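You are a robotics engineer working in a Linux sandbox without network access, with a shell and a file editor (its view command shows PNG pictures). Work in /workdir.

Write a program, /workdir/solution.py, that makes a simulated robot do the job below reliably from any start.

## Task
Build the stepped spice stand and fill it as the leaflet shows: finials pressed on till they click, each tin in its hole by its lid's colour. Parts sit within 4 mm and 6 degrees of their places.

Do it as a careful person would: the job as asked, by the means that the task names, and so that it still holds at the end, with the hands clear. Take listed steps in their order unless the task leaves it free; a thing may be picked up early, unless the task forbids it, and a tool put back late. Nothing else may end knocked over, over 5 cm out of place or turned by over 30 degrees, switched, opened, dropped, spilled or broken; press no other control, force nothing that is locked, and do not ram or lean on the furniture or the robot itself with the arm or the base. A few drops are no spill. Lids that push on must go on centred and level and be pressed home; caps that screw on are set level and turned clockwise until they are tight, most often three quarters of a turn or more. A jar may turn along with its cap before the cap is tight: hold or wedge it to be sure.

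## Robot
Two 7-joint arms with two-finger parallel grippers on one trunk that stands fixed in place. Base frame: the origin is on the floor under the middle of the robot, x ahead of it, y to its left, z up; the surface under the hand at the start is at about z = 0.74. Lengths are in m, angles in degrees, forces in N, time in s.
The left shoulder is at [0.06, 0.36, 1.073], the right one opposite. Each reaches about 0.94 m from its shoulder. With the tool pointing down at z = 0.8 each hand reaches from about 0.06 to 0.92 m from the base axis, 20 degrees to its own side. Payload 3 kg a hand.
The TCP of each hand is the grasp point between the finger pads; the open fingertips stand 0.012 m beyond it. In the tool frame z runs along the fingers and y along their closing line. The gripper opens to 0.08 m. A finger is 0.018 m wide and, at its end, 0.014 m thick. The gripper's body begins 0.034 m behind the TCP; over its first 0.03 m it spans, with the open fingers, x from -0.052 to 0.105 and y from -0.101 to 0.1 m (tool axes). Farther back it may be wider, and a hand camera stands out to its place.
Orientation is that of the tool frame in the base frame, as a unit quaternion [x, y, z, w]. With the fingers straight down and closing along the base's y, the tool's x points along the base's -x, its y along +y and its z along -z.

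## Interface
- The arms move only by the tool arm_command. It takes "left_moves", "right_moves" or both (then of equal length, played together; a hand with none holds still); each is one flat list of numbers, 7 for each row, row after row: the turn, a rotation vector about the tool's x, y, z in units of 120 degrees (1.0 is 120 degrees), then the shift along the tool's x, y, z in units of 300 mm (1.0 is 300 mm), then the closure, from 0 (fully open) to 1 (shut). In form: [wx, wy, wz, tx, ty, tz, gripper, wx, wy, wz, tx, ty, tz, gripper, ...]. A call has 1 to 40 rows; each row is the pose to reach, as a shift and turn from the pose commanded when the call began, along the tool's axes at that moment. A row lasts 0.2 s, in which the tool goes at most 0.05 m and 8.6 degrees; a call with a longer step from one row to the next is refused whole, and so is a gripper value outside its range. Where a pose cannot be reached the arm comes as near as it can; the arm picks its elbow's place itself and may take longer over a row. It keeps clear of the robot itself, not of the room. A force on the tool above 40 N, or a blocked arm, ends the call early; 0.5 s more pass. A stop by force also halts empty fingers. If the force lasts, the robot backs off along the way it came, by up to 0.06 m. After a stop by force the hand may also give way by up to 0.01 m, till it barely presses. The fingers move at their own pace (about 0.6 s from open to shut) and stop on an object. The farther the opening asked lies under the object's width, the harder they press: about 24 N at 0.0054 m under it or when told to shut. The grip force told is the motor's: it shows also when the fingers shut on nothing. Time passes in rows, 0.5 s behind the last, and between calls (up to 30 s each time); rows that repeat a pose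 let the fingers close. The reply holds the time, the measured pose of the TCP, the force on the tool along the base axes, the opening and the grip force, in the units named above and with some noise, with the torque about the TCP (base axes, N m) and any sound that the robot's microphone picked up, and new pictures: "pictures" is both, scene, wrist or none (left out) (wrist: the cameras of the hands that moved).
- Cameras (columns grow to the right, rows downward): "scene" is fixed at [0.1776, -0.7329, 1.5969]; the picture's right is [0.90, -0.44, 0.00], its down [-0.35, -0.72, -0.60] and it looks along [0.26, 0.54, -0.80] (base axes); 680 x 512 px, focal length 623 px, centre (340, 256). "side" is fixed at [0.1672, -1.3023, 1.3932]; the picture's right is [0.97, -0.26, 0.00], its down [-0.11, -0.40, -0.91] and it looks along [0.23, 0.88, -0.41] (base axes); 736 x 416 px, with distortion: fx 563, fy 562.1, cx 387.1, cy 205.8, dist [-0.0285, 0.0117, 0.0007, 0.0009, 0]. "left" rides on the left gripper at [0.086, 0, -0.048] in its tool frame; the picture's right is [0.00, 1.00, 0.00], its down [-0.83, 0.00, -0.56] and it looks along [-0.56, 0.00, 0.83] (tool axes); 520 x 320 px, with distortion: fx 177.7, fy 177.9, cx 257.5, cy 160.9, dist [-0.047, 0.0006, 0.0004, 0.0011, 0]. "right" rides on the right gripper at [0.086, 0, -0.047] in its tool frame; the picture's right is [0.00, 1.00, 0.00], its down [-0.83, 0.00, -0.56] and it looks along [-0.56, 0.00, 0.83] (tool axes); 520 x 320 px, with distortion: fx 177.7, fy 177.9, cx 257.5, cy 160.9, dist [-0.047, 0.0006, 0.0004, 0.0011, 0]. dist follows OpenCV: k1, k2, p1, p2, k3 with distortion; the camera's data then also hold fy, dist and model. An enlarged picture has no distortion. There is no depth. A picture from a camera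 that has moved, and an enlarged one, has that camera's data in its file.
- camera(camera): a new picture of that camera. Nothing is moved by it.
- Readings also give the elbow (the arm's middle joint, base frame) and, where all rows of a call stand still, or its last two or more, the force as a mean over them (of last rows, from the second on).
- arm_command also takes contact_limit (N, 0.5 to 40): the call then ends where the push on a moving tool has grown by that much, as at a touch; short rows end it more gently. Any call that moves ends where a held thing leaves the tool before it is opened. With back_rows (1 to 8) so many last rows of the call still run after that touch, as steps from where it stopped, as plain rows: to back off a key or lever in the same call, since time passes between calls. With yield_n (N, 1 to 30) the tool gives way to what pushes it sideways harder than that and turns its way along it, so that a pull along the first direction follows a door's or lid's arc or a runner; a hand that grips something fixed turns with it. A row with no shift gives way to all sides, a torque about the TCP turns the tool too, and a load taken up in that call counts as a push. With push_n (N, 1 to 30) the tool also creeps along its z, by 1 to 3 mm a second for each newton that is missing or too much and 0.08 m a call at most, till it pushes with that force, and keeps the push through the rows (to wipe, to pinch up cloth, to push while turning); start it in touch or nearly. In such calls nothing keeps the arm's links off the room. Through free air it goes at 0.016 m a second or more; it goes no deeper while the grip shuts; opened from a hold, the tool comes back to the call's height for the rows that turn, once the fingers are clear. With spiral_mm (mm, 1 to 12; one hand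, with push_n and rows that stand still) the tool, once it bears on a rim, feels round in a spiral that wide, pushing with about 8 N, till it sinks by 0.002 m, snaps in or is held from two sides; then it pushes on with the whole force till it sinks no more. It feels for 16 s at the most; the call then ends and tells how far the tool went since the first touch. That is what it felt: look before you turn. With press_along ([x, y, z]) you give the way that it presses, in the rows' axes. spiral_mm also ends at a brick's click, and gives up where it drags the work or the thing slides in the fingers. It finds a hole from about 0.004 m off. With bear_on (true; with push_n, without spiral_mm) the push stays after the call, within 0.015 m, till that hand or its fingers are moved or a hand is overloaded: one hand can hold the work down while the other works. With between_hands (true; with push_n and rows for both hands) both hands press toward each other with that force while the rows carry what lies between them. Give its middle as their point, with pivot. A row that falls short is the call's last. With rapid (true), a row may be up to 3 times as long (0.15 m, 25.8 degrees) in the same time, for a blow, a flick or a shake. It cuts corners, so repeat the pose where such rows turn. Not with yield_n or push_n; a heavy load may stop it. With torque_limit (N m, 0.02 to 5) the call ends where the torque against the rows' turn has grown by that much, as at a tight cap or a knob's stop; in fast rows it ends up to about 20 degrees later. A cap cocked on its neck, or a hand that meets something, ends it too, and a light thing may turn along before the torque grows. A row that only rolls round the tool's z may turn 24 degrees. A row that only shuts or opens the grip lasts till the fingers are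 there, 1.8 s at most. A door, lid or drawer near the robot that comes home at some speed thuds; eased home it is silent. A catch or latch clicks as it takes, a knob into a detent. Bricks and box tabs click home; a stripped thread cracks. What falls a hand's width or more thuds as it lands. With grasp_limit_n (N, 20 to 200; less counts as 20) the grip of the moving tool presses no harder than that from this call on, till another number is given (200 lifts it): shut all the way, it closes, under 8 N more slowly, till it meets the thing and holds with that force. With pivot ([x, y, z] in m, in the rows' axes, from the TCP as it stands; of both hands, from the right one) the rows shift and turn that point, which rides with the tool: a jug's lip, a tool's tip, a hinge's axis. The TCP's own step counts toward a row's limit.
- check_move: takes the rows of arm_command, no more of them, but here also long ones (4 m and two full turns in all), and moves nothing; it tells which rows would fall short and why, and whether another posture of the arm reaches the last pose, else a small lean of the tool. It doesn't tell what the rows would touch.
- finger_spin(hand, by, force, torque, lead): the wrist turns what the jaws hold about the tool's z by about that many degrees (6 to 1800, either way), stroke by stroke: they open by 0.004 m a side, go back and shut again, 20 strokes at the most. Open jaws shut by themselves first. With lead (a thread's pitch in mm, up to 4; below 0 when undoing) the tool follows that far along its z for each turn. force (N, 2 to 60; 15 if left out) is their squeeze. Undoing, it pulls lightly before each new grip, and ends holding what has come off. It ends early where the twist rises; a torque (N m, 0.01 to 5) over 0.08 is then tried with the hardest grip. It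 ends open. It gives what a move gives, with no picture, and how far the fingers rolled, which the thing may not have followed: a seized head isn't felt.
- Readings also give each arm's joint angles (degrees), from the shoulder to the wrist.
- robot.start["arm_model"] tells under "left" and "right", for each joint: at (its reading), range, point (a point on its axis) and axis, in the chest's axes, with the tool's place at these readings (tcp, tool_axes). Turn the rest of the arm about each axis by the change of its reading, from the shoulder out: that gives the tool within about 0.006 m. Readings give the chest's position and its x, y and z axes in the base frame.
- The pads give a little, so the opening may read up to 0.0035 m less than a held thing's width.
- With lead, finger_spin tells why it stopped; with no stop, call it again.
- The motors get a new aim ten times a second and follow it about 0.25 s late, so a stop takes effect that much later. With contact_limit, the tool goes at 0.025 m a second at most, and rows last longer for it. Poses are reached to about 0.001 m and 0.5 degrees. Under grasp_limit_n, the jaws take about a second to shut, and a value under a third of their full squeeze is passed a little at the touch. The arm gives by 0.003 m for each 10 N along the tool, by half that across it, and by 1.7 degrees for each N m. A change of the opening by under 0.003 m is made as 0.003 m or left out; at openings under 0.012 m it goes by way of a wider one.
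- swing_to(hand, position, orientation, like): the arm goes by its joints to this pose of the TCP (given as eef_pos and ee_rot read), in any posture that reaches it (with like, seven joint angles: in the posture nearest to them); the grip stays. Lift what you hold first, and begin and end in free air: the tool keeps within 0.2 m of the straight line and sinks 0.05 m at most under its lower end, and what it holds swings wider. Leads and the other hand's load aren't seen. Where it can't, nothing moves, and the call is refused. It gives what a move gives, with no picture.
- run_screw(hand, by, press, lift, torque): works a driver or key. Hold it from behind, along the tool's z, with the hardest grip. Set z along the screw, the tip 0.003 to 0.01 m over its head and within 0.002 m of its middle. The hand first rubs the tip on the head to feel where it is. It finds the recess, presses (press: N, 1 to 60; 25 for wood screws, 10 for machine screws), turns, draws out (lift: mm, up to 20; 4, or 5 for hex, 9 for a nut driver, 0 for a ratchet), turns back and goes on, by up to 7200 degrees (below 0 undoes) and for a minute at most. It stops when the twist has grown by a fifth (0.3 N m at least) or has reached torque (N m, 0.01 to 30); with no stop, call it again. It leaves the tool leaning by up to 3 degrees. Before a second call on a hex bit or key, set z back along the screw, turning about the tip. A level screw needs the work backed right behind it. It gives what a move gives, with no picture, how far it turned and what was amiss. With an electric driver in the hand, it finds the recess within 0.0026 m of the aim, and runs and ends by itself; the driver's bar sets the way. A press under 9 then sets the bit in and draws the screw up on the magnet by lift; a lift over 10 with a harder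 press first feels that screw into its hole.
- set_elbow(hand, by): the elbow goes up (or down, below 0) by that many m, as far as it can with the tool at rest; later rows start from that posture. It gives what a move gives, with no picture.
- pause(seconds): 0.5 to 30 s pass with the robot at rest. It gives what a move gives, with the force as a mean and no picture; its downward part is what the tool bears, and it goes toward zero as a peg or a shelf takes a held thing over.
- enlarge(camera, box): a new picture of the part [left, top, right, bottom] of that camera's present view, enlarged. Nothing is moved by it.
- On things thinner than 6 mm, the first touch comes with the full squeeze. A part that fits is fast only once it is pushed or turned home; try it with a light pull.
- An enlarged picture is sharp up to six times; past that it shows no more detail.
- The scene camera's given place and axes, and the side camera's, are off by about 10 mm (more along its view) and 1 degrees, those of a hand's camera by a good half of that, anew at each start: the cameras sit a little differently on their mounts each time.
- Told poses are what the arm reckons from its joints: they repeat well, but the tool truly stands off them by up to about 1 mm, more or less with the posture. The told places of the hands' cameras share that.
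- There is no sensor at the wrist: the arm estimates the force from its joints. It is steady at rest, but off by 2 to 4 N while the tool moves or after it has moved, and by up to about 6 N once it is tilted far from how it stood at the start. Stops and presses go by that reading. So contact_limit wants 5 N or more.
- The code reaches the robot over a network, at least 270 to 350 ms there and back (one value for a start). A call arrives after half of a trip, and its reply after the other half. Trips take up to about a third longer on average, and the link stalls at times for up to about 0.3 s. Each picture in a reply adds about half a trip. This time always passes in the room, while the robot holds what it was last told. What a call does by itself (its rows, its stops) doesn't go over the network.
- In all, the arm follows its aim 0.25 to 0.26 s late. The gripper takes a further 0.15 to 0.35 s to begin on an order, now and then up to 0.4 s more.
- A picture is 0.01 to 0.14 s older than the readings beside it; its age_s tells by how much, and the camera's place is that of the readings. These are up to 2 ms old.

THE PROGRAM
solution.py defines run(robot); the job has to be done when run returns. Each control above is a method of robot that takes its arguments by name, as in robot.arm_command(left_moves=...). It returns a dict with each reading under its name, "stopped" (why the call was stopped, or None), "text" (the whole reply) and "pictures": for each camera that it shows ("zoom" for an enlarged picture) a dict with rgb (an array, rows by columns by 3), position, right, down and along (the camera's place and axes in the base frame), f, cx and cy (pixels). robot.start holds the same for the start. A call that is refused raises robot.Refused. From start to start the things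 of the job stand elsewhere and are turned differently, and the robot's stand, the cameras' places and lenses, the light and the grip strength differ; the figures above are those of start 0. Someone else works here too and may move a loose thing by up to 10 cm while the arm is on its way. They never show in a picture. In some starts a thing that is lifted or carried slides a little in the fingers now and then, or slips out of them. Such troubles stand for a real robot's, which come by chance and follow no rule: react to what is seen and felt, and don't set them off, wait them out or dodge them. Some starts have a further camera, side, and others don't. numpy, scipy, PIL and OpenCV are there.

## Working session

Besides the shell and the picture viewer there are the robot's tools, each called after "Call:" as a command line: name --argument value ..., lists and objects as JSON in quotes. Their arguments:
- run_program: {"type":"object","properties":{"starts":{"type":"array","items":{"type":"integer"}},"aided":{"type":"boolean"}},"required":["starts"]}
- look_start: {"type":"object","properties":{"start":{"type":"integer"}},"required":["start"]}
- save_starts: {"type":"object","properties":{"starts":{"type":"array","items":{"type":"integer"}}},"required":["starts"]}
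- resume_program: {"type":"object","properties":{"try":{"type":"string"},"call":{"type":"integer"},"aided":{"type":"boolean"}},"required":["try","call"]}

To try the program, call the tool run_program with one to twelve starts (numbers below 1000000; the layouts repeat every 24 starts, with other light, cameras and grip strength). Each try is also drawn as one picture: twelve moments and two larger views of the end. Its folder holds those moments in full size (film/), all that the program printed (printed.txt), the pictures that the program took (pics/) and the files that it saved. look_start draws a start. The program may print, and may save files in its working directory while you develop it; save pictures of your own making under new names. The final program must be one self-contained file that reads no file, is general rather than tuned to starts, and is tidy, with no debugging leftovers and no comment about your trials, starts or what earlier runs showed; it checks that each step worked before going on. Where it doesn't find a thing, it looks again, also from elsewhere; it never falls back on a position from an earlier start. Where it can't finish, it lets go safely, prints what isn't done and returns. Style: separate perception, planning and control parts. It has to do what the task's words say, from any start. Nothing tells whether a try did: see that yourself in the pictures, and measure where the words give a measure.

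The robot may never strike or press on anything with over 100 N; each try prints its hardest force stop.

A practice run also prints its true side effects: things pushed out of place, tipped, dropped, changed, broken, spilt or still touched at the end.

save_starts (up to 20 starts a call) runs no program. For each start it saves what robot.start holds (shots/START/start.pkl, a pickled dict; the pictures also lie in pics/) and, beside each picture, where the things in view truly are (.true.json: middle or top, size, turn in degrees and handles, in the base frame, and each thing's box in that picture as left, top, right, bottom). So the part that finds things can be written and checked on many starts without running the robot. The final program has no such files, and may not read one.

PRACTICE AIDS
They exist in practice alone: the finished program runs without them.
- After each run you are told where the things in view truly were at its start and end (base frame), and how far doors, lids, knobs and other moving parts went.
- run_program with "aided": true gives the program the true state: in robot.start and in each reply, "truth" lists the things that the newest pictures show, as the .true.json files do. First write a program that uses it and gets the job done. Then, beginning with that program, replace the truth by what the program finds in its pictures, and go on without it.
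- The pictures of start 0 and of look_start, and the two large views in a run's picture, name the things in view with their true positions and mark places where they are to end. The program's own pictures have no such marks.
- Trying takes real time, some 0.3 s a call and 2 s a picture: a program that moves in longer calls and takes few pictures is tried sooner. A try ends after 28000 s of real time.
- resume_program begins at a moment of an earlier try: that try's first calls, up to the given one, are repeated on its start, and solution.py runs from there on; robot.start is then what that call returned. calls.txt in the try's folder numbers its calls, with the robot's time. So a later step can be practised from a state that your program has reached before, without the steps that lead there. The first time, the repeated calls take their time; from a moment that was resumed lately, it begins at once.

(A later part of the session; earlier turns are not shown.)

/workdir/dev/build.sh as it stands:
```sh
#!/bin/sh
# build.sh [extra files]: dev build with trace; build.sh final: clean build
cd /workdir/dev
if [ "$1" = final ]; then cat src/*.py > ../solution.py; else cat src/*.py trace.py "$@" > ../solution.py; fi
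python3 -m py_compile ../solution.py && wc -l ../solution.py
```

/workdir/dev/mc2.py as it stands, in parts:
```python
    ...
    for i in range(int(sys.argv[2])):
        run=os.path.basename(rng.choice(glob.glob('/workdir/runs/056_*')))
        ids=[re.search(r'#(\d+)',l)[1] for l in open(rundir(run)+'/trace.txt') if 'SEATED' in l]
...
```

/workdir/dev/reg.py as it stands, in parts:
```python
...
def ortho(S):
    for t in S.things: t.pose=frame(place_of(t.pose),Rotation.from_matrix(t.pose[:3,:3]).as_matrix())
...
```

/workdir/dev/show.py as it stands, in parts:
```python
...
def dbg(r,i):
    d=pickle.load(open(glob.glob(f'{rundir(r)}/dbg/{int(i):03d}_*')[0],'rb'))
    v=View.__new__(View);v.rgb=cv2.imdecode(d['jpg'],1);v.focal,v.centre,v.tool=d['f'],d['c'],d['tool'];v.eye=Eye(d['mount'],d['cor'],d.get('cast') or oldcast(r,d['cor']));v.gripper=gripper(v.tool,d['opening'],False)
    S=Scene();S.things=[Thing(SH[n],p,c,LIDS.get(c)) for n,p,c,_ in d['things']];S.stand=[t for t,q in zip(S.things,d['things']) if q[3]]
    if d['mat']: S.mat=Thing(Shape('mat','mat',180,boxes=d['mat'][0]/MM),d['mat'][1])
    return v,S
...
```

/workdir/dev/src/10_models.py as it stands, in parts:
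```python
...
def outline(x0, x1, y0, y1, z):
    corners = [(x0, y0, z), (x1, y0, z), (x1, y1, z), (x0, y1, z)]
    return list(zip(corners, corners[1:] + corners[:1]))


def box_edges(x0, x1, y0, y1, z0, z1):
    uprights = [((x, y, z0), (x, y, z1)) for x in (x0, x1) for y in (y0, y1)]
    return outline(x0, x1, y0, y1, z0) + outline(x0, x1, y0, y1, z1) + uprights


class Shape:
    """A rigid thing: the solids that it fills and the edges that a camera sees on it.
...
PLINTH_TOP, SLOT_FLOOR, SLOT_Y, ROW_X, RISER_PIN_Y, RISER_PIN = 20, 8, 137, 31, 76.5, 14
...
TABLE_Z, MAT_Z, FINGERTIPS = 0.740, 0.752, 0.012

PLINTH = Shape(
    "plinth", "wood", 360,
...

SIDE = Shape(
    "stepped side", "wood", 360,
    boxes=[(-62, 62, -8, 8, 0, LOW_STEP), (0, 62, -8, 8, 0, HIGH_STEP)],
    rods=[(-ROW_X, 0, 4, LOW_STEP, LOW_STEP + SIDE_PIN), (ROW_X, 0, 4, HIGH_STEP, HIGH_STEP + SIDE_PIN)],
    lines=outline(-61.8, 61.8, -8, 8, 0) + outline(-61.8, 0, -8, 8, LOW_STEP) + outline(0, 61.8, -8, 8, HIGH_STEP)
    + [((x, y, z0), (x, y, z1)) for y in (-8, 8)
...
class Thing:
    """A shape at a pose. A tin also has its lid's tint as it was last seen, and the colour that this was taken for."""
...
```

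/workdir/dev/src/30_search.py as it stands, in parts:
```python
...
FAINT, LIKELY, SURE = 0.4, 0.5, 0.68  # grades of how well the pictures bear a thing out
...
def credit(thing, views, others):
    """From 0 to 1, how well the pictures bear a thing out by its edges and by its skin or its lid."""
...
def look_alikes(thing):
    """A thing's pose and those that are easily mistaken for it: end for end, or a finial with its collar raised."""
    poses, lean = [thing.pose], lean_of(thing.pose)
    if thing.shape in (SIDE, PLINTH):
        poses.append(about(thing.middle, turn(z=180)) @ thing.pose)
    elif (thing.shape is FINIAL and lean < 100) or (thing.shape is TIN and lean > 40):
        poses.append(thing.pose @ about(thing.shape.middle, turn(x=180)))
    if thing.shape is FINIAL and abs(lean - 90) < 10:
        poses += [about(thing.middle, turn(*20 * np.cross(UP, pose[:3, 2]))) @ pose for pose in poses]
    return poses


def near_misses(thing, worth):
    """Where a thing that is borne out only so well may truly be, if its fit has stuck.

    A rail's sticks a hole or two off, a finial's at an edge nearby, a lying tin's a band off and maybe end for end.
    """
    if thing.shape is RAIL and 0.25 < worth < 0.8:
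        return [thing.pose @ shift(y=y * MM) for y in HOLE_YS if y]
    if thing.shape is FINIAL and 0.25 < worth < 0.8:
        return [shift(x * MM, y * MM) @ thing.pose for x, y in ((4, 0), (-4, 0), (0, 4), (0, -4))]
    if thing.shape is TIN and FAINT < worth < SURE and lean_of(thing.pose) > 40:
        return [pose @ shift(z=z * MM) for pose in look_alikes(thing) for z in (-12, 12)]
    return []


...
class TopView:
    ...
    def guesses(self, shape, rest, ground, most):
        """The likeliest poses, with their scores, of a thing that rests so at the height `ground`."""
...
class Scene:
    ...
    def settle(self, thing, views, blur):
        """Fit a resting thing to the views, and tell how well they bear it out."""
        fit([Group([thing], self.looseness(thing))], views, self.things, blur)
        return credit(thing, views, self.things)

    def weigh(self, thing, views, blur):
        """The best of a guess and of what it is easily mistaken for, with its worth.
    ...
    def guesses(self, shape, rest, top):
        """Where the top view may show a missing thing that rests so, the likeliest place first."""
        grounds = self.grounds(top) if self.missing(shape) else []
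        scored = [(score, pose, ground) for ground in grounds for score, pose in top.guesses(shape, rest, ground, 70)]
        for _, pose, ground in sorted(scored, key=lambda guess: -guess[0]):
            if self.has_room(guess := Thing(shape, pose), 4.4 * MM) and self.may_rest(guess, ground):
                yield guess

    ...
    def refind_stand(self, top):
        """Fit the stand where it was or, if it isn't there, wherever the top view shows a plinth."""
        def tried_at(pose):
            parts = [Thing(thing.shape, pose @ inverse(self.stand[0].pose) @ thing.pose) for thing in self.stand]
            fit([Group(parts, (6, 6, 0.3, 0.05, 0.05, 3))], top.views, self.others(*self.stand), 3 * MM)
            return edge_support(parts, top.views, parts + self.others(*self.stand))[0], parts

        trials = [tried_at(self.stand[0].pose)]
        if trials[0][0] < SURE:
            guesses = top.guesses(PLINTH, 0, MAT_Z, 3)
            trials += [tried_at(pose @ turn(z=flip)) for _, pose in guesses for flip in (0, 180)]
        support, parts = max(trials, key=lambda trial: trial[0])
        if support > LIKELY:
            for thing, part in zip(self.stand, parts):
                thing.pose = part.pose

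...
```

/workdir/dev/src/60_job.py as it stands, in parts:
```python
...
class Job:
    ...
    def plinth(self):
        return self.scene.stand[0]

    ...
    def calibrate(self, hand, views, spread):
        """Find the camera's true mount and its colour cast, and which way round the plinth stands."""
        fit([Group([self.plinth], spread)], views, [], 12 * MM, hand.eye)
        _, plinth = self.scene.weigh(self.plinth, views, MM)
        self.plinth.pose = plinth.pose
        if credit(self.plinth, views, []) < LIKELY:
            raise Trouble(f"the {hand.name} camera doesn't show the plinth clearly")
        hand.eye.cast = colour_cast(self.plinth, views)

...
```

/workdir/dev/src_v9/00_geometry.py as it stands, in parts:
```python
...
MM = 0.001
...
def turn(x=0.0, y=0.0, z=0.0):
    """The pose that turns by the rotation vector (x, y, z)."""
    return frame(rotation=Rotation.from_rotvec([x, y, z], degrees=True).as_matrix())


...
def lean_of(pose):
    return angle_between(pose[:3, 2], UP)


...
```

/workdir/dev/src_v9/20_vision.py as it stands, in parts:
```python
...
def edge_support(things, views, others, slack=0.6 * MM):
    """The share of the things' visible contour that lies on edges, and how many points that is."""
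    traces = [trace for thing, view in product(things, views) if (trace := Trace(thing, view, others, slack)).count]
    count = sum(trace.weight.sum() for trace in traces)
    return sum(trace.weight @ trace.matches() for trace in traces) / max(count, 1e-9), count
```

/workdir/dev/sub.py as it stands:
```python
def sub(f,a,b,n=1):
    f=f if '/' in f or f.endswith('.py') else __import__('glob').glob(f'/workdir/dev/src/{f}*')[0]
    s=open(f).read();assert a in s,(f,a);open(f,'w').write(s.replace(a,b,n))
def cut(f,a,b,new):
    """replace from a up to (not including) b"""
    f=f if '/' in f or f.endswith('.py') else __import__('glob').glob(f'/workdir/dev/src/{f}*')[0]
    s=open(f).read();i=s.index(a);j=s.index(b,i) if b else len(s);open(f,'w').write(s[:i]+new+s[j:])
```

View /tmp/a.png

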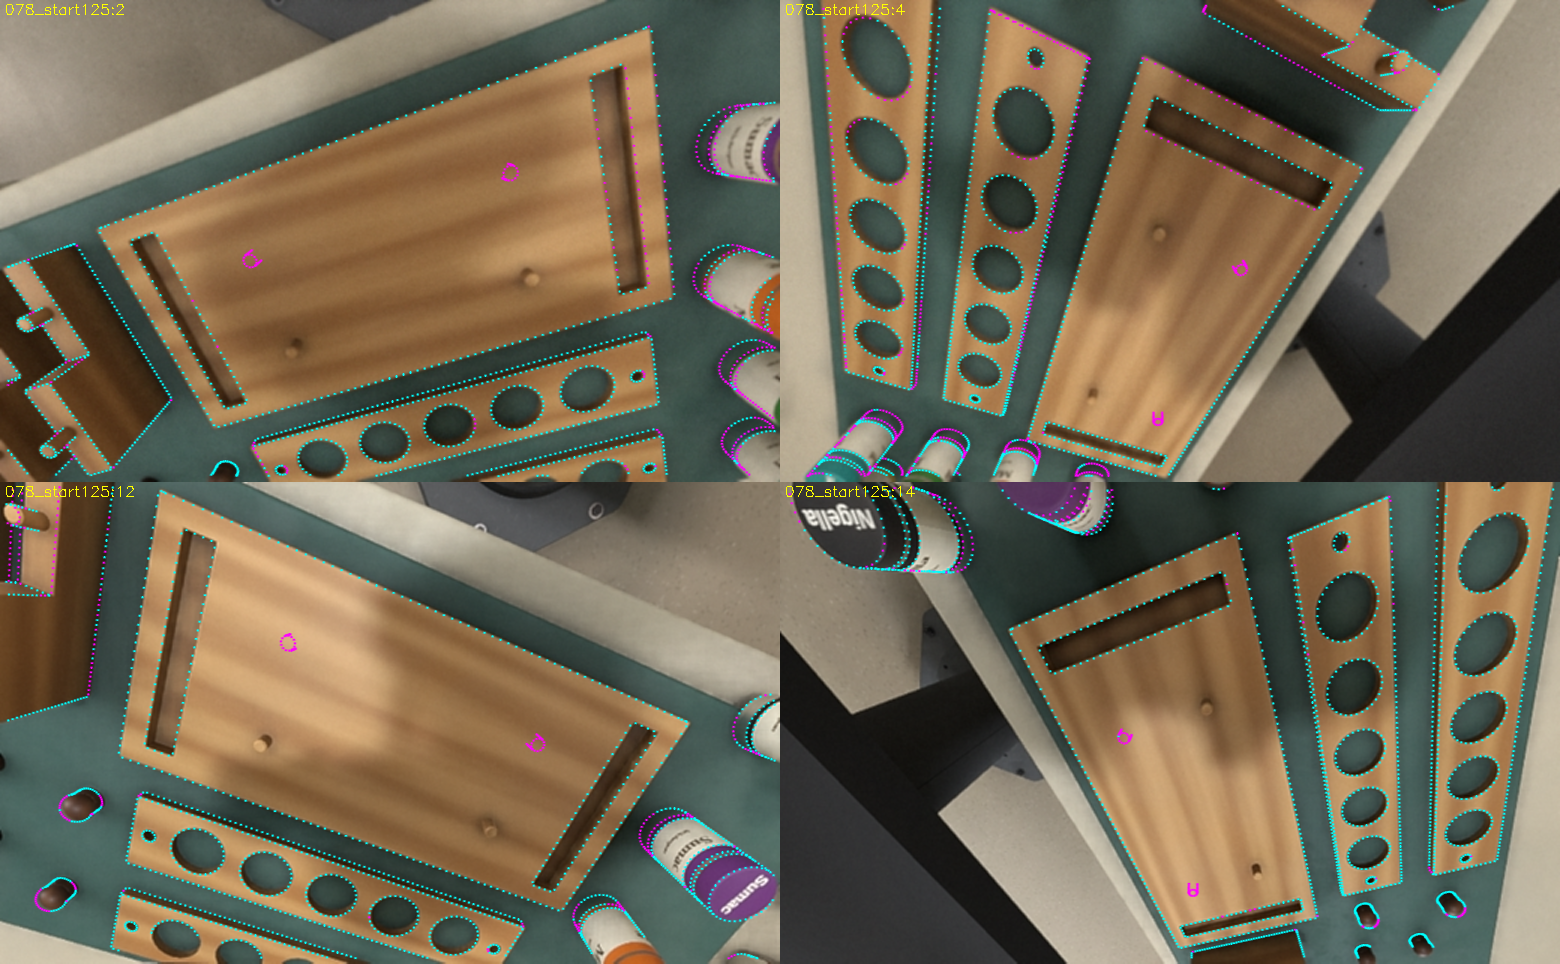

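```bash
cd /workdir/dev; cat > /tmp/e.py <<'E'
from sub import *
cut('10','PLINTH = Shape(','SIDE = Shape(','''RISER_PINS = {
    "rods": [(ROW_X, y, 4, PLINTH_TOP, PLINTH_TOP + RISER_PIN) for y in (-RISER_PIN_Y, RISER_PIN_Y)],
    "rings": [(ROW_X, y, PLINTH_TOP + RISER_PIN - 0.3, 3.8) for y in (-RISER_PIN_Y, RISER_PIN_Y)],
}
PINS = Shape("plinth's pins", "wood", 360, step=2, **RISER_PINS)
PLINTH = Shape(
    "plinth", "wood", 360,
    boxes=[(-75, 75, -160, 160, 0, PLINTH_TOP)],
    slots=[(-62.8, 62.8, y - 8.8, y + 8.8, SLOT_FLOOR, 50) for y in (-SLOT_Y, SLOT_Y)],
    lines=box_edges(-75, 75, -160, 160, 0, PLINTH_TOP)
    + [line for y in (-SLOT_Y, SLOT_Y) for line in outline(-62.8, 62.8, y - 8.8, y + 8.8, PLINTH_TOP)],
    step=5, **RISER_PINS)

''')
sub('30','if thing.shape in (SIDE, PLINTH):','if thing.shape is SIDE:')
sub('30','def near_misses','''def right_way_round(plinth, views):
    """The plinth's pose, or that turned end for end. Only its two pins tell which, so they alone are judged."""
    poses = (plinth.pose, plinth.pose @ turn(z=180))
    return max(poses, key=lambda pose: edge_support([Thing(PINS, pose)], views, [], MM)[0])


def near_misses''')
sub('60','''        _, plinth = self.scene.weigh(self.plinth, views, MM)
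        self.plinth.pose = plinth.pose
        if credit(self.plinth, views, []) < LIKELY:''','''        self.plinth.pose = right_way_round(self.plinth, views)
        if self.scene.settle(self.plinth, views, MM) < LIKELY:''')
cut('30','''        trials = [tried_at(self.stand[0].pose)]''','''        if support > LIKELY:
            for thing, part''','''        stood = self.stand[0].pose
        fits = [tried_at(stood)]
        if fits[0][0] < SURE:
            for _, pose in top.guesses(PLINTH, 0, MAT_Z, 3):
                fits.append(tried_at(pose if pose[:3, 0] @ stood[:3, 0] > 0 else pose @ turn(z=180)))
        support, parts = max(fits, key=lambda pair: pair[0])
''')
E
./py /tmp/e.py; cat > /tmp/x.py <<'E'
from reg import *
k=int(sys.argv[1])
for d in sorted(glob.glob('/workdir/runs/07[048]_*')+glob.glob('/workdir/runs/056_*')+glob.glob('/workdir/runs/04[23]_*'))[k::2]:
    r=os.path.basename(d);ids=sorted(int(p.split('/')[-1][:3]) for p in glob.glob(f'{d}/dbg/*survey*'))
    if not ids: continue
    V=[dbg(r,i)[0] for i in ids];S=dbg(r,ids[0])[1];ortho(S);p=S.stand[0].pose
    if p[0,0]<0: p=p@turn(z=180)
    print(r,*[f'{edge_support([Thing(PINS,q)],W,[],MM)[0]:.2f}' for W in(V[:9],V[-8:]) for q in(p,p@turn(z=180))],f'{lean_of(p):.2f}')
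E
./py /tmp/x.py 0 > /tmp/o0 & ./py /tmp/x.py 1 > /tmp/o1; wait; cat /tmp/o0 /tmp/o1 | python3 -c "
import sys,numpy as np
L=[l.split() for l in sys.stdin];A=np.array([l[1:] for l in L],float);print(len(A),np.percentile(A,[0,5,50,95,100],axis=0));print([l for l in L if '125' in l[0]])"
```

```text
64 [[0.35   0.01   0.42   0.02   0.01  ]
 [0.4715 0.02   0.463  0.03   0.02  ]
 [0.6    0.04   0.58   0.04   0.085 ]
 [0.6985 0.05   0.6985 0.07   0.1785]
 [0.76   0.05   0.74   0.08   0.25  ]]
[['078_start125', '0.54', '0.03', '0.58', '0.04', '0.25']]
```

```bash
cd /workdir/dev; ./build.sh
```

```text
2276 ../solution.py
```

Call:
run_program --starts '[131,132,133,134,135,136,137,138,139,140,141,142]'

```text
start 131: the program ran to its end; ended at 661 s after 364 calls; force stops 0; side effects: none; picture: runs/079_start131/film.png
truly, at the start (base frame, m): rack plinth middle [0.371, -0.063, 0.769], turned -92.0 degrees; stepped side middle [0.352, -0.262, 0.799], turned -92.0 degrees; stepped side middle [0.35, -0.312, 0.799], turned -92.0 degrees; riser block middle [0.458, -0.44, 0.769], turned -178.0 degrees; holed rail middle [0.504, -0.069, 0.756], turned -92.0 degrees; holed rail middle [0.59, -0.073, 0.756], turned -92.0 degrees; basil tin middle [0.531, 0.143, 0.792], turned -107.0 degrees; caraway tin middle [0.398, 0.216, 0.792], turned -90.0 degrees; chilli tin middle [0.466, 0.213, 0.792], turned -73.0 degrees; fennel tin middle [0.599, 0.14, 0.792], turned -107.0 degrees; juniper tin middle [0.301, 0.247, 0.792], turned -120.0 degrees; mace tin middle [0.463, 0.146, 0.792], turned -73.0 degrees; mustard tin middle [0.61, 0.226, 0.792], turned 31.0 degrees; nigella tin middle [0.311, 0.138, 0.792], turned -112.0 degrees; sesame tin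 middle [0.544, 0.304, 0.758], turned -3.0 degrees; sumac tin middle [0.395, 0.149, 0.792], turned -107.0 degrees
truly, at the end (base frame, m): rack plinth middle [0.371, -0.064, 0.769], turned -93.0 degrees; stepped side middle [0.378, 0.073, 0.807], turned -92.0 degrees; stepped side middle [0.366, -0.201, 0.807], turned -93.0 degrees; riser block middle [0.402, -0.066, 0.789], turned -93.0 degrees; holed rail middle [0.341, -0.062, 0.806], turned -93.0 degrees; holed rail middle [0.403, -0.066, 0.841], turned -93.0 degrees; basil tin middle [0.408, 0.036, 0.847], turned -140.0 degrees; caraway tin middle [0.406, -0.016, 0.847], turned -123.0 degrees; chilli tin middle [0.403, -0.066, 0.847], turned -76.0 degrees; fennel tin middle [0.4, -0.118, 0.847], turned -125.0 degrees; juniper tin middle [0.398, -0.168, 0.847], turned -168.0 degrees; mace tin middle [0.346, 0.04, 0.812], turned -166.0 degrees; mustard tin middle [0.344, -0.011, 0.812], turned 43.0 degrees; nigella tin middle [0.342, -0.062, 0.812], turned -160.0 degrees; sesame tin middle [0.339, -0.114, 0.812], turned 159.0 degrees; sumac tin middle [0.337, -0.164, 0.812], turned -170.0 degrees
the stand is built and filled
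seated 19 t 660.7 cpu 75

start 132: the program ran to its end; ended at 693 s after 369 calls; force stops 0; side effects: none; picture: runs/079_start132/film.png
truly, at the start (base frame, m): rack plinth middle [0.413, -0.142, 0.769], turned -92.0 degrees; stepped side middle [0.397, -0.342, 0.799], turned -92.0 degrees; stepped side middle [0.395, -0.392, 0.799], turned -92.0 degrees; riser block middle [0.478, -0.474, 0.769], turned -2.0 degrees; holed rail middle [0.546, -0.146, 0.756], turned -92.0 degrees; holed rail middle [0.632, -0.149, 0.756], turned -92.0 degrees; basil tin middle [0.57, 0.066, 0.792], turned -107.0 degrees; caraway tin middle [0.436, 0.137, 0.792], turned -90.0 degrees; chilli tin middle [0.504, 0.135, 0.792], turned -73.0 degrees; fennel tin middle [0.623, 0.033, 0.792], turned 1.0 degrees; juniper tin middle [0.377, 0.194, 0.78], turned -158.0 degrees; mace tin middle [0.504, 0.049, 0.792], turned 96.0 degrees; mustard tin middle [0.649, 0.14, 0.792], turned -179.0 degrees; nigella tin middle [0.366, 0.072, 0.792], turned -90.0 degrees; sesame tin middle [0.572, 0.133, 0.792], turned -73.0 degrees; sumac tin middle [0.434, 0.07, 0.792], turned -107.0 degrees
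truly, at the end (base frame, m): rack plinth middle [0.413, -0.142, 0.769], turned -92.0 degrees; stepped side middle [0.417, -0.005, 0.807], turned -92.0 degrees; stepped side middle [0.41, -0.279, 0.807], turned -92.0 degrees; riser block middle [0.444, -0.142, 0.789], turned 88.0 degrees; holed rail middle [0.445, -0.143, 0.841], turned 88.0 degrees; holed rail middle [0.383, -0.141, 0.806], turned -91.0 degrees; basil tin middle [0.448, -0.042, 0.847], turned -153.0 degrees; caraway tin middle [0.447, -0.094, 0.847], turned -136.0 degrees; chilli tin middle [0.445, -0.144, 0.847], turned -44.0 degrees; fennel tin middle [0.444, -0.195, 0.847], turned -1.0 degrees; juniper tin middle [0.442, -0.246, 0.847], turned 140.0 degrees; mace tin middle [0.385, -0.039, 0.812], turned 5.0 degrees; mustard tin middle [0.384, -0.089, 0.812], turned -165.0 degrees; nigella tin middle [0.384, -0.141, 0.812], turned -136.0 degrees; sesame tin middle [0.382, -0.192, 0.812], turned -45.0 degrees; sumac tin middle [0.381, -0.242, 0.812], turned -153.0 degrees
back rail: the holed rail slipped out of the fingers
the stand is built and filled
seated 19 t 692.4 cpu 72

start 133: the program ran to its end; ended at 659 s after 362 calls; force stops 0; side effects: none; picture: runs/079_start133/film.png
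truly, at the start (base frame, m): rack plinth middle [0.416, -0.116, 0.769], turned -90.0 degrees; stepped side middle [0.405, -0.316, 0.799], turned -90.0 degrees; stepped side middle [0.405, -0.366, 0.799], turned -90.0 degrees; riser block middle [0.582, -0.499, 0.769], turned -17.0 degrees; holed rail middle [0.549, -0.117, 0.756], turned -90.0 degrees; holed rail middle [0.635, -0.117, 0.756], turned -90.0 degrees; basil tin middle [0.569, 0.096, 0.792], turned -105.0 degrees; caraway tin middle [0.436, 0.194, 0.792], turned -69.0 degrees; chilli tin middle [0.506, 0.218, 0.78], turned -18.0 degrees; fennel tin middle [0.637, 0.096, 0.792], turned -105.0 degrees; juniper tin middle [0.325, 0.272, 0.758], turned 0.0 degrees; mace tin middle [0.501, 0.096, 0.792], turned -71.0 degrees; mustard tin middle [0.645, 0.191, 0.792], turned -120.0 degrees; nigella tin middle [0.365, 0.097, 0.792], turned -88.0 degrees; sesame tin middle [0.569, 0.163, 0.792], turned -71.0 degrees; sumac tin middle [0.433, 0.097, 0.792], turned -105.0 degrees
truly, at the end (base frame, m): rack plinth middle [0.416, -0.116, 0.769], turned -90.0 degrees; stepped side middle [0.416, -0.254, 0.807], turned -90.0 degrees; stepped side middle [0.418, 0.02, 0.807], turned -90.0 degrees; riser block middle [0.447, -0.117, 0.789], turned 90.0 degrees; holed rail middle [0.448, -0.117, 0.841], turned 90.0 degrees; holed rail middle [0.387, -0.116, 0.806], turned -90.0 degrees; basil tin middle [0.448, -0.016, 0.847], turned -61.0 degrees; caraway tin middle [0.447, -0.067, 0.847], turned -100.0 degrees; chilli tin middle [0.448, -0.118, 0.847], turned -34.0 degrees; fennel tin middle [0.447, -0.169, 0.847], turned -121.0 degrees; juniper tin middle [0.449, -0.219, 0.847], turned -147.0 degrees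; mace tin middle [0.387, -0.014, 0.812], turned -12.0 degrees; mustard tin middle [0.387, -0.065, 0.812], turned -105.0 degrees; nigella tin middle [0.388, -0.115, 0.812], turned -133.0 degrees; sesame tin middle [0.388, -0.167, 0.812], turned -131.0 degrees; sumac tin middle [0.388, -0.218, 0.812], turned -150.0 degrees
the stand is built and filled
seated 19 t 658.9 cpu 67

start 134: the program ran to its end; ended at 717 s after 384 calls; force stops 0; side effects: none; picture: runs/079_start134/film.png
truly, at the start (base frame, m): rack plinth middle [0.535, -0.013, 0.769], turned -89.0 degrees; stepped side middle [0.528, -0.213, 0.799], turned -89.0 degrees; stepped side middle [0.529, -0.263, 0.799], turned -89.0 degrees; riser block middle [0.696, -0.399, 0.769], turned -45.0 degrees; holed rail middle [0.668, -0.011, 0.756], turned -89.0 degrees; holed rail middle [0.754, -0.009, 0.756], turned -89.0 degrees; basil tin middle [0.682, 0.202, 0.792], turned -104.0 degrees; caraway tin middle [0.545, 0.267, 0.792], turned -87.0 degrees; chilli tin middle [0.613, 0.268, 0.792], turned -70.0 degrees; fennel tin middle [0.745, 0.227, 0.792], turned -119.0 degrees; juniper tin middle [0.445, 0.359, 0.758], turned -179.0 degrees; mace tin middle [0.608, 0.189, 0.792], turned -64.0 degrees; mustard tin middle [0.76, 0.379, 0.758], turned -179.0 degrees; nigella tin middle [0.444, 0.178, 0.792], turned 85.0 degrees; sesame tin middle [0.694, 0.298, 0.792], turned 165.0 degrees; sumac tin middle [0.52, 0.188, 0.792], turned -118.0 degrees
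truly, at the end (base frame, m): rack plinth middle [0.534, -0.014, 0.769], turned -89.0 degrees; stepped side middle [0.532, 0.123, 0.807], turned -89.0 degrees; stepped side middle [0.536, -0.15, 0.807], turned -89.0 degrees; riser block middle [0.565, -0.013, 0.789], turned 91.0 degrees; holed rail middle [0.503, -0.014, 0.806], turned 91.0 degrees; holed rail middle [0.565, -0.013, 0.841], turned -89.0 degrees; basil tin middle [0.564, 0.089, 0.847], turned -148.0 degrees; caraway tin middle [0.565, 0.038, 0.847], turned -116.0 degrees; chilli tin middle [0.565, -0.012, 0.847], turned -84.0 degrees; fennel tin middle [0.566, -0.064, 0.847], turned -163.0 degrees; juniper tin middle [0.567, -0.115, 0.847], turned -26.0 degrees; mace tin middle [0.502, 0.087, 0.812], turned -19.0 degrees; mustard tin middle [0.502, 0.037, 0.812], turned 20.0 degrees; nigella tin middle [0.504, -0.014, 0.812], turned 116.0 degrees; sesame tin middle [0.505, -0.065, 0.812], turned 76.0 degrees; sumac tin middle [0.505, -0.116, 0.812], turned -102.0 degrees
right side: the stepped side slipped out of the fingers
the stand is built and filled
seated 19 t 716.7 cpu 72

start 135: the program ran to its end; ended at 694 s after 368 calls; force stops 0; side effects: none; picture: runs/079_start135/film.png
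truly, at the start (base frame, m): rack plinth middle [0.488, -0.013, 0.769], turned -89.0 degrees; stepped side middle [0.483, -0.213, 0.799], turned -89.0 degrees; stepped side middle [0.484, -0.263, 0.799], turned -89.0 degrees; riser block middle [0.558, -0.382, 0.769], turned 161.0 degrees; holed rail middle [0.621, -0.01, 0.756], turned -89.0 degrees; holed rail middle [0.707, -0.008, 0.756], turned -89.0 degrees; basil tin middle [0.635, 0.203, 0.792], turned -104.0 degrees; caraway tin middle [0.497, 0.267, 0.792], turned -87.0 degrees; chilli tin middle [0.565, 0.269, 0.792], turned -70.0 degrees; fennel tin middle [0.703, 0.205, 0.792], turned -104.0 degrees; juniper tin middle [0.435, 0.288, 0.792], turned 113.0 degrees; mace tin middle [0.567, 0.202, 0.792], turned -70.0 degrees; mustard tin middle [0.696, 0.285, 0.792], turned 168.0 degrees; nigella tin middle [0.403, 0.224, 0.792], turned 29.0 degrees; sesame tin middle [0.626, 0.376, 0.758], turned 3.0 degrees; sumac tin middle [0.499, 0.2, 0.792], turned -104.0 degrees
truly, at the end (base frame, m): rack plinth middle [0.488, -0.014, 0.769], turned -89.0 degrees; stepped side middle [0.485, 0.122, 0.807], turned -89.0 degrees; stepped side middle [0.492, -0.151, 0.807], turned -89.0 degrees; riser block middle [0.519, -0.014, 0.789], turned -89.0 degrees; holed rail middle [0.52, -0.014, 0.841], turned 91.0 degrees; holed rail middle [0.458, -0.015, 0.806], turned -89.0 degrees; basil tin middle [0.518, 0.088, 0.847], turned -133.0 degrees; caraway tin middle [0.519, 0.037, 0.847], turned -115.0 degrees; chilli tin middle [0.52, -0.015, 0.847], turned -83.0 degrees; fennel tin middle [0.521, -0.065, 0.847], turned -117.0 degrees; juniper tin middle [0.523, -0.116, 0.847], turned 84.0 degrees; mace tin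 middle [0.456, 0.087, 0.812], turned -38.0 degrees; mustard tin middle [0.458, 0.036, 0.812], turned 170.0 degrees; nigella tin middle [0.459, -0.015, 0.812], turned -29.0 degrees; sesame tin middle [0.46, -0.066, 0.812], turned -53.0 degrees; sumac tin middle [0.461, -0.118, 0.812], turned -162.0 degrees
the stand is built and filled
seated 19 t 694.1 cpu 67

start 136: the program ran to its end; ended at 818 s after 428 calls; force stops 0; side effects: none; picture: runs/079_start136/film.png
truly, at the start (base frame, m): rack plinth middle [0.488, -0.144, 0.769], turned -89.0 degrees; stepped side middle [0.481, -0.344, 0.799], turned -89.0 degrees; stepped side middle [0.482, -0.394, 0.799], turned -89.0 degrees; riser block middle [0.534, -0.545, 0.768], turned 141.0 degrees; holed rail middle [0.621, -0.142, 0.756], turned -89.0 degrees; holed rail middle [0.707, -0.14, 0.756], turned -89.0 degrees; basil tin middle [0.635, 0.072, 0.792], turned -104.0 degrees; caraway tin middle [0.458, 0.19, 0.78], turned -91.0 degrees; chilli tin middle [0.531, 0.163, 0.792], turned 1.0 degrees; fennel tin middle [0.725, 0.076, 0.792], turned 172.0 degrees; juniper tin middle [0.43, 0.135, 0.792], turned -87.0 degrees; mace tin middle [0.574, 0.065, 0.792], turned -125.0 degrees; mustard tin middle [0.735, 0.235, 0.758], turned -179.0 degrees; nigella tin middle [0.397, 0.072, 0.792], turned 176.0 degrees; sesame tin middle [0.634, 0.139, 0.792], turned -70.0 degrees; sumac tin middle [0.458, 0.07, 0.792], turned -104.0 degrees
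truly, at the end (base frame, m): rack plinth middle [0.487, -0.144, 0.769], turned -89.0 degrees; stepped side middle [0.486, -0.006, 0.807], turned -89.0 degrees; stepped side middle [0.49, -0.281, 0.807], turned -89.0 degrees; riser block middle [0.518, -0.144, 0.789], turned -90.0 degrees; holed rail middle [0.519, -0.143, 0.841], turned 91.0 degrees; holed rail middle [0.457, -0.144, 0.806], turned -89.0 degrees; basil tin middle [0.519, -0.041, 0.847], turned -87.0 degrees; caraway tin middle [0.52, -0.093, 0.847], turned -120.0 degrees; chilli tin middle [0.519, -0.143, 0.847], turned -12.0 degrees; fennel tin middle [0.519, -0.194, 0.847], turned 143.0 degrees; juniper tin middle [0.52, -0.245, 0.847], turned -115.0 degrees; mace tin middle [0.456, -0.042, 0.812], turned -79.0 degrees; mustard tin middle [0.457, -0.093, 0.812], turned 2.0 degrees; nigella tin middle [0.457, -0.143, 0.812], turned 103.0 degrees; sesame tin middle [0.458, -0.195, 0.812], turned -39.0 degrees; sumac tin middle [0.459, -0.245, 0.812], turned -163.0 degrees
front left finial: the finial slipped out of the fingers
yellow tin: the yellow tin slipped out of the fingers
the stand is built and filled
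seated 19 t 818.3 cpu 168

start 137: the program ran to its end; ended at 676 s after 362 calls; force stops 0; side effects: none; picture: runs/079_start137/film.png
truly, at the start (base frame, m): rack plinth middle [0.514, -0.045, 0.769], turned -90.0 degrees; stepped side middle [0.504, -0.245, 0.799], turned -90.0 degrees; stepped side middle [0.504, -0.295, 0.799], turned -90.0 degrees; riser block middle [0.686, -0.415, 0.769], turned 157.0 degrees; holed rail middle [0.647, -0.045, 0.756], turned -90.0 degrees; holed rail middle [0.757, -0.044, 0.756], turned 84.0 degrees; basil tin middle [0.665, 0.168, 0.792], turned -105.0 degrees; caraway tin middle [0.519, 0.268, 0.792], turned 93.0 degrees; chilli tin middle [0.591, 0.256, 0.792], turned -125.0 degrees; fennel tin middle [0.737, 0.207, 0.792], turned -13.0 degrees; juniper tin middle [0.444, 0.255, 0.792], turned -31.0 degrees; mace tin middle [0.597, 0.168, 0.792], turned -71.0 degrees; mustard tin middle [0.762, 0.337, 0.758], turned -180.0 degrees; nigella tin middle [0.461, 0.168, 0.792], turned -88.0 degrees; sesame tin middle [0.705, 0.289, 0.78], turned 165.0 degrees; sumac tin middle [0.529, 0.168, 0.792], turned -105.0 degrees
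truly, at the end (base frame, m): rack plinth middle [0.513, -0.044, 0.769], turned -90.0 degrees; stepped side middle [0.513, 0.093, 0.807], turned -90.0 degrees; stepped side middle [0.513, -0.181, 0.807], turned -90.0 degrees; riser block middle [0.544, -0.043, 0.789], turned -90.0 degrees; holed rail middle [0.482, -0.044, 0.806], turned 90.0 degrees; holed rail middle [0.544, -0.044, 0.841], turned 90.0 degrees; basil tin middle [0.544, 0.058, 0.847], turned -135.0 degrees; caraway tin middle [0.543, 0.007, 0.847], turned 63.0 degrees; chilli tin middle [0.544, -0.044, 0.847], turned -155.0 degrees; fennel tin middle [0.544, -0.096, 0.847], turned -43.0 degrees; juniper tin middle [0.544, -0.146, 0.847], turned -61.0 degrees; mace tin middle [0.481, 0.058, 0.812], turned -11.0 degrees; mustard tin middle [0.481, 0.006, 0.812], turned 5.0 degrees; nigella tin middle [0.483, -0.044, 0.812], turned -148.0 degrees; sesame tin middle [0.483, -0.095, 0.812], turned 165.0 degrees; sumac tin middle [0.482, -0.146, 0.812], turned -75.0 degrees
the stand is built and filled
seated 19 t 675.6 cpu 68

start 138: the program ran to its end; ended at 692 s after 374 calls; force stops 0; side effects: none; picture: runs/079_start138/film.png
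truly, at the start (base frame, m): rack plinth middle [0.388, -0.078, 0.769], turned -90.0 degrees; stepped side middle [0.378, -0.278, 0.799], turned -90.0 degrees; stepped side middle [0.378, -0.328, 0.799], turned -90.0 degrees; riser block middle [0.536, -0.433, 0.769], turned 15.0 degrees; holed rail middle [0.521, -0.077, 0.756], turned -90.0 degrees; holed rail middle [0.607, -0.077, 0.756], turned -90.0 degrees; basil tin middle [0.539, 0.136, 0.792], turned -105.0 degrees; caraway tin middle [0.402, 0.202, 0.792], turned -88.0 degrees; chilli tin middle [0.47, 0.202, 0.792], turned -71.0 degrees; fennel tin middle [0.607, 0.136, 0.792], turned -105.0 degrees; juniper tin middle [0.323, 0.192, 0.792], turned 138.0 degrees; mace tin middle [0.471, 0.135, 0.792], turned -71.0 degrees; mustard tin middle [0.613, 0.309, 0.758], turned -3.0 degrees; nigella tin middle [0.335, 0.135, 0.792], turned -88.0 degrees; sesame tin middle [0.538, 0.203, 0.792], turned -71.0 degrees; sumac tin middle [0.403, 0.135, 0.792], turned -105.0 degrees
truly, at the end (base frame, m): rack plinth middle [0.388, -0.078, 0.769], turned -90.0 degrees; stepped side middle [0.387, 0.059, 0.807], turned -90.0 degrees; stepped side middle [0.388, -0.215, 0.807], turned -90.0 degrees; riser block middle [0.419, -0.077, 0.789], turned 90.0 degrees; holed rail middle [0.419, -0.079, 0.841], turned 90.0 degrees; holed rail middle [0.357, -0.078, 0.806], turned -90.0 degrees; basil tin middle [0.419, 0.022, 0.847], turned -149.0 degrees; caraway tin middle [0.42, -0.028, 0.847], turned -133.0 degrees; chilli tin middle [0.418, -0.08, 0.847], turned -132.0 degrees; fennel tin middle [0.419, -0.13, 0.847], turned -119.0 degrees; juniper tin middle [0.419, -0.181, 0.847], turned 93.0 degrees; mace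 tin middle [0.356, 0.024, 0.812], turned -160.0 degrees; mustard tin middle [0.357, -0.026, 0.812], turned 150.0 degrees; nigella tin middle [0.357, -0.077, 0.812], turned -133.0 degrees; sesame tin middle [0.357, -0.129, 0.812], turned -56.0 degrees; sumac tin middle [0.358, -0.181, 0.812], turned -165.0 degrees
the stand is built and filled
seated 19 t 691.5 cpu 83

start 139: the program ran to its end; ended at 670 s after 363 calls; force stops 0; side effects: none; picture: runs/079_start139/film.png
truly, at the start (base frame, m): rack plinth middle [0.458, -0.024, 0.769], turned -90.0 degrees; stepped side middle [0.448, -0.224, 0.799], turned -90.0 degrees; stepped side middle [0.448, -0.274, 0.799], turned -90.0 degrees; riser block middle [0.533, -0.354, 0.769], turned 0.0 degrees; holed rail middle [0.591, -0.024, 0.756], turned -90.0 degrees; holed rail middle [0.677, -0.024, 0.756], turned -90.0 degrees; basil tin middle [0.609, 0.189, 0.792], turned -105.0 degrees; caraway tin middle [0.473, 0.256, 0.792], turned -88.0 degrees; chilli tin middle [0.541, 0.256, 0.792], turned -71.0 degrees; fennel tin middle [0.692, 0.174, 0.792], turned 15.0 degrees; juniper tin middle [0.384, 0.272, 0.792], turned 31.0 degrees; mace tin middle [0.541, 0.189, 0.792], turned -71.0 degrees; mustard tin middle [0.699, 0.278, 0.792], turned 55.0 degrees; nigella tin middle [0.377, 0.184, 0.792], turned 16.0 degrees; sesame tin middle [0.635, 0.364, 0.758], turned 2.0 degrees; sumac tin middle [0.473, 0.189, 0.792], turned -105.0 degrees
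truly, at the end (base frame, m): rack plinth middle [0.457, -0.024, 0.769], turned -90.0 degrees; stepped side middle [0.456, 0.113, 0.807], turned -90.0 degrees; stepped side middle [0.458, -0.161, 0.807], turned -90.0 degrees; riser block middle [0.488, -0.024, 0.789], turned 90.0 degrees; holed rail middle [0.426, -0.023, 0.806], turned 90.0 degrees; holed rail middle [0.488, -0.023, 0.841], turned -90.0 degrees; basil tin middle [0.488, 0.079, 0.847], turned -135.0 degrees; caraway tin middle [0.487, 0.028, 0.847], turned -118.0 degrees; chilli tin middle [0.488, -0.024, 0.847], turned -100.0 degrees; fennel tin middle [0.488, -0.074, 0.847], turned -14.0 degrees; juniper tin middle [0.489, -0.125, 0.847], turned 1.0 degrees; mace tin middle [0.425, 0.078, 0.812], turned -10.0 degrees; mustard tin middle [0.426, 0.028, 0.812], turned 55.0 degrees; nigella tin middle [0.426, -0.024, 0.812], turned -43.0 degrees; sesame tin middle [0.427, -0.074, 0.812], turned 126.0 degrees; sumac tin middle [0.428, -0.126, 0.812], turned -164.0 degrees
the stand is built and filled
seated 19 t 670.2 cpu 81

start 140: the program ran to its end; ended at 675 s after 367 calls; force stops 0; side effects: none; picture: runs/079_start140/film.png
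truly, at the start (base frame, m): rack plinth middle [0.49, -0.009, 0.769], turned -89.0 degrees; stepped side middle [0.482, -0.21, 0.799], turned -89.0 degrees; stepped side middle [0.482, -0.26, 0.799], turned -89.0 degrees; riser block middle [0.577, -0.402, 0.769], turned -40.0 degrees; holed rail middle [0.623, -0.008, 0.756], turned -89.0 degrees; holed rail middle [0.709, -0.007, 0.756], turned -89.0 degrees; basil tin middle [0.639, 0.205, 0.792], turned -104.0 degrees; caraway tin middle [0.486, 0.288, 0.792], turned 89.0 degrees; chilli tin middle [0.543, 0.271, 0.792], turned 82.0 degrees; fennel tin middle [0.707, 0.206, 0.792], turned -104.0 degrees; juniper tin middle [0.416, 0.357, 0.758], turned -1.0 degrees; mace tin middle [0.571, 0.204, 0.792], turned -70.0 degrees; mustard tin middle [0.706, 0.273, 0.792], turned -104.0 degrees; nigella tin middle [0.419, 0.225, 0.792], turned -117.0 degrees; sesame tin middle [0.647, 0.263, 0.792], turned 12.0 degrees; sumac tin middle [0.496, 0.219, 0.792], turned -87.0 degrees
truly, at the end (base frame, m): rack plinth middle [0.491, -0.01, 0.769], turned -90.0 degrees; stepped side middle [0.491, 0.127, 0.807], turned -90.0 degrees; stepped side middle [0.492, -0.148, 0.807], turned -90.0 degrees; riser block middle [0.523, -0.01, 0.789], turned 90.0 degrees; holed rail middle [0.46, -0.01, 0.806], turned 90.0 degrees; holed rail middle [0.522, -0.01, 0.841], turned -90.0 degrees; basil tin middle [0.522, 0.092, 0.847], turned -44.0 degrees; caraway tin middle [0.521, 0.041, 0.847], turned 74.0 degrees; chilli tin middle [0.523, -0.01, 0.847], turned 67.0 degrees; fennel tin middle [0.523, -0.06, 0.847], turned -149.0 degrees; juniper tin middle [0.523, -0.112, 0.847], turned -150.0 degrees; mace tin middle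 [0.46, 0.092, 0.812], turned -40.0 degrees; mustard tin middle [0.46, 0.041, 0.812], turned -104.0 degrees; nigella tin middle [0.461, -0.01, 0.812], turned 168.0 degrees; sesame tin middle [0.461, -0.062, 0.812], turned -62.0 degrees; sumac tin middle [0.462, -0.112, 0.812], turned -162.0 degrees
the stand is built and filled
seated 19 t 674.8 cpu 78

start 141: the program ran to its end; ended at 674 s after 367 calls; force stops 0; side effects: none; picture: runs/079_start141/film.png
truly, at the start (base frame, m): rack plinth middle [0.483, -0.01, 0.769], turned -93.0 degrees; stepped side middle [0.463, -0.21, 0.799], turned -93.0 degrees; stepped side middle [0.461, -0.26, 0.799], turned -93.0 degrees; riser block middle [0.575, -0.37, 0.769], turned -13.0 degrees; holed rail middle [0.616, -0.017, 0.756], turned -93.0 degrees; holed rail middle [0.72, 0.001, 0.756], turned 94.0 degrees; basil tin middle [0.644, 0.195, 0.792], turned -108.0 degrees; caraway tin middle [0.511, 0.269, 0.792], turned -91.0 degrees; chilli tin middle [0.577, 0.374, 0.758], turned 175.0 degrees; fennel tin middle [0.712, 0.192, 0.792], turned -108.0 degrees; juniper tin middle [0.458, 0.286, 0.792], turned -165.0 degrees; mace tin middle [0.576, 0.198, 0.792], turned -74.0 degrees; mustard tin middle [0.737, 0.27, 0.792], turned 97.0 degrees; nigella tin middle [0.44, 0.205, 0.792], turned -91.0 degrees; sesame tin middle [0.676, 0.26, 0.792], turned 127.0 degrees; sumac tin middle [0.508, 0.202, 0.792], turned -108.0 degrees
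truly, at the end (base frame, m): rack plinth middle [0.483, -0.01, 0.769], turned -93.0 degrees; stepped side middle [0.476, -0.148, 0.807], turned -93.0 degrees; stepped side middle [0.49, 0.126, 0.807], turned -93.0 degrees; riser block middle [0.514, -0.012, 0.789], turned 87.0 degrees; holed rail middle [0.453, -0.009, 0.806], turned 87.0 degrees; holed rail middle [0.515, -0.013, 0.841], turned 87.0 degrees; basil tin middle [0.52, 0.089, 0.847], turned -111.0 degrees; caraway tin middle [0.517, 0.038, 0.847], turned -109.0 degrees; chilli tin middle [0.514, -0.013, 0.847], turned 4.0 degrees; fennel tin middle [0.512, -0.064, 0.847], turned -126.0 degrees; juniper tin middle [0.509, -0.115, 0.847], turned 162.0 degrees; mace tin middle [0.458, 0.092, 0.812], turned -32.0 degrees; mustard tin middle [0.456, 0.041, 0.812], turned 94.0 degrees; nigella tin middle [0.453, -0.01, 0.812], turned -78.0 degrees; sesame tin middle [0.451, -0.06, 0.812], turned 139.0 degrees; sumac tin middle [0.447, -0.112, 0.812], turned -171.0 degrees
the stand is built and filled
seated 19 t 673.4 cpu 75

start 142: the program ran to its end; ended at 639 s after 343 calls; force stops 0; side effects: none; picture: runs/079_start142/film.png
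truly, at the start (base frame, m): rack plinth middle [0.364, -0.095, 0.769], turned -90.0 degrees; stepped side middle [0.354, -0.295, 0.799], turned -90.0 degrees; stepped side middle [0.354, -0.345, 0.799], turned -90.0 degrees; riser block middle [0.493, -0.495, 0.768], turned 158.0 degrees; holed rail middle [0.497, -0.095, 0.756], turned -90.0 degrees; holed rail middle [0.583, -0.095, 0.756], turned -90.0 degrees; basil tin middle [0.515, 0.118, 0.792], turned -105.0 degrees; caraway tin middle [0.379, 0.185, 0.792], turned -88.0 degrees; chilli tin middle [0.457, 0.211, 0.792], turned -92.0 degrees; fennel tin middle [0.596, 0.134, 0.792], turned -38.0 degrees; juniper tin middle [0.32, 0.217, 0.792], turned 120.0 degrees; mace tin middle [0.447, 0.118, 0.792], turned -71.0 degrees; mustard tin middle [0.585, 0.213, 0.792], turned 73.0 degrees; nigella tin middle [0.281, 0.109, 0.792], turned -72.0 degrees; sesame tin middle [0.523, 0.24, 0.78], turned -125.0 degrees; sumac tin middle [0.379, 0.118, 0.792], turned -105.0 degrees
truly, at the end (base frame, m): rack plinth middle [0.365, -0.095, 0.769], turned -89.0 degrees; stepped side middle [0.367, -0.231, 0.807], turned -89.0 degrees; stepped side middle [0.363, 0.043, 0.807], turned -89.0 degrees; riser block middle [0.396, -0.094, 0.789], turned -89.0 degrees; holed rail middle [0.397, -0.094, 0.841], turned 91.0 degrees; holed rail middle [0.335, -0.094, 0.806], turned -89.0 degrees; basil tin middle [0.396, 0.008, 0.847], turned -59.0 degrees; caraway tin middle [0.396, -0.043, 0.847], turned -102.0 degrees; chilli tin middle [0.397, -0.094, 0.847], turned -106.0 degrees; fennel tin middle [0.397, -0.146, 0.847], turned -52.0 degrees; juniper tin middle [0.399, -0.197, 0.847], turned 62.0 degrees; mace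 tin middle [0.333, 0.008, 0.812], turned -160.0 degrees; mustard tin middle [0.334, -0.043, 0.812], turned 73.0 degrees; nigella tin middle [0.336, -0.093, 0.812], turned -116.0 degrees; sesame tin middle [0.336, -0.144, 0.812], turned 161.0 degrees; sumac tin middle [0.337, -0.195, 0.812], turned -150.0 degrees
the stand is built and filled
seated 19 t 638.7 cpu 79
```

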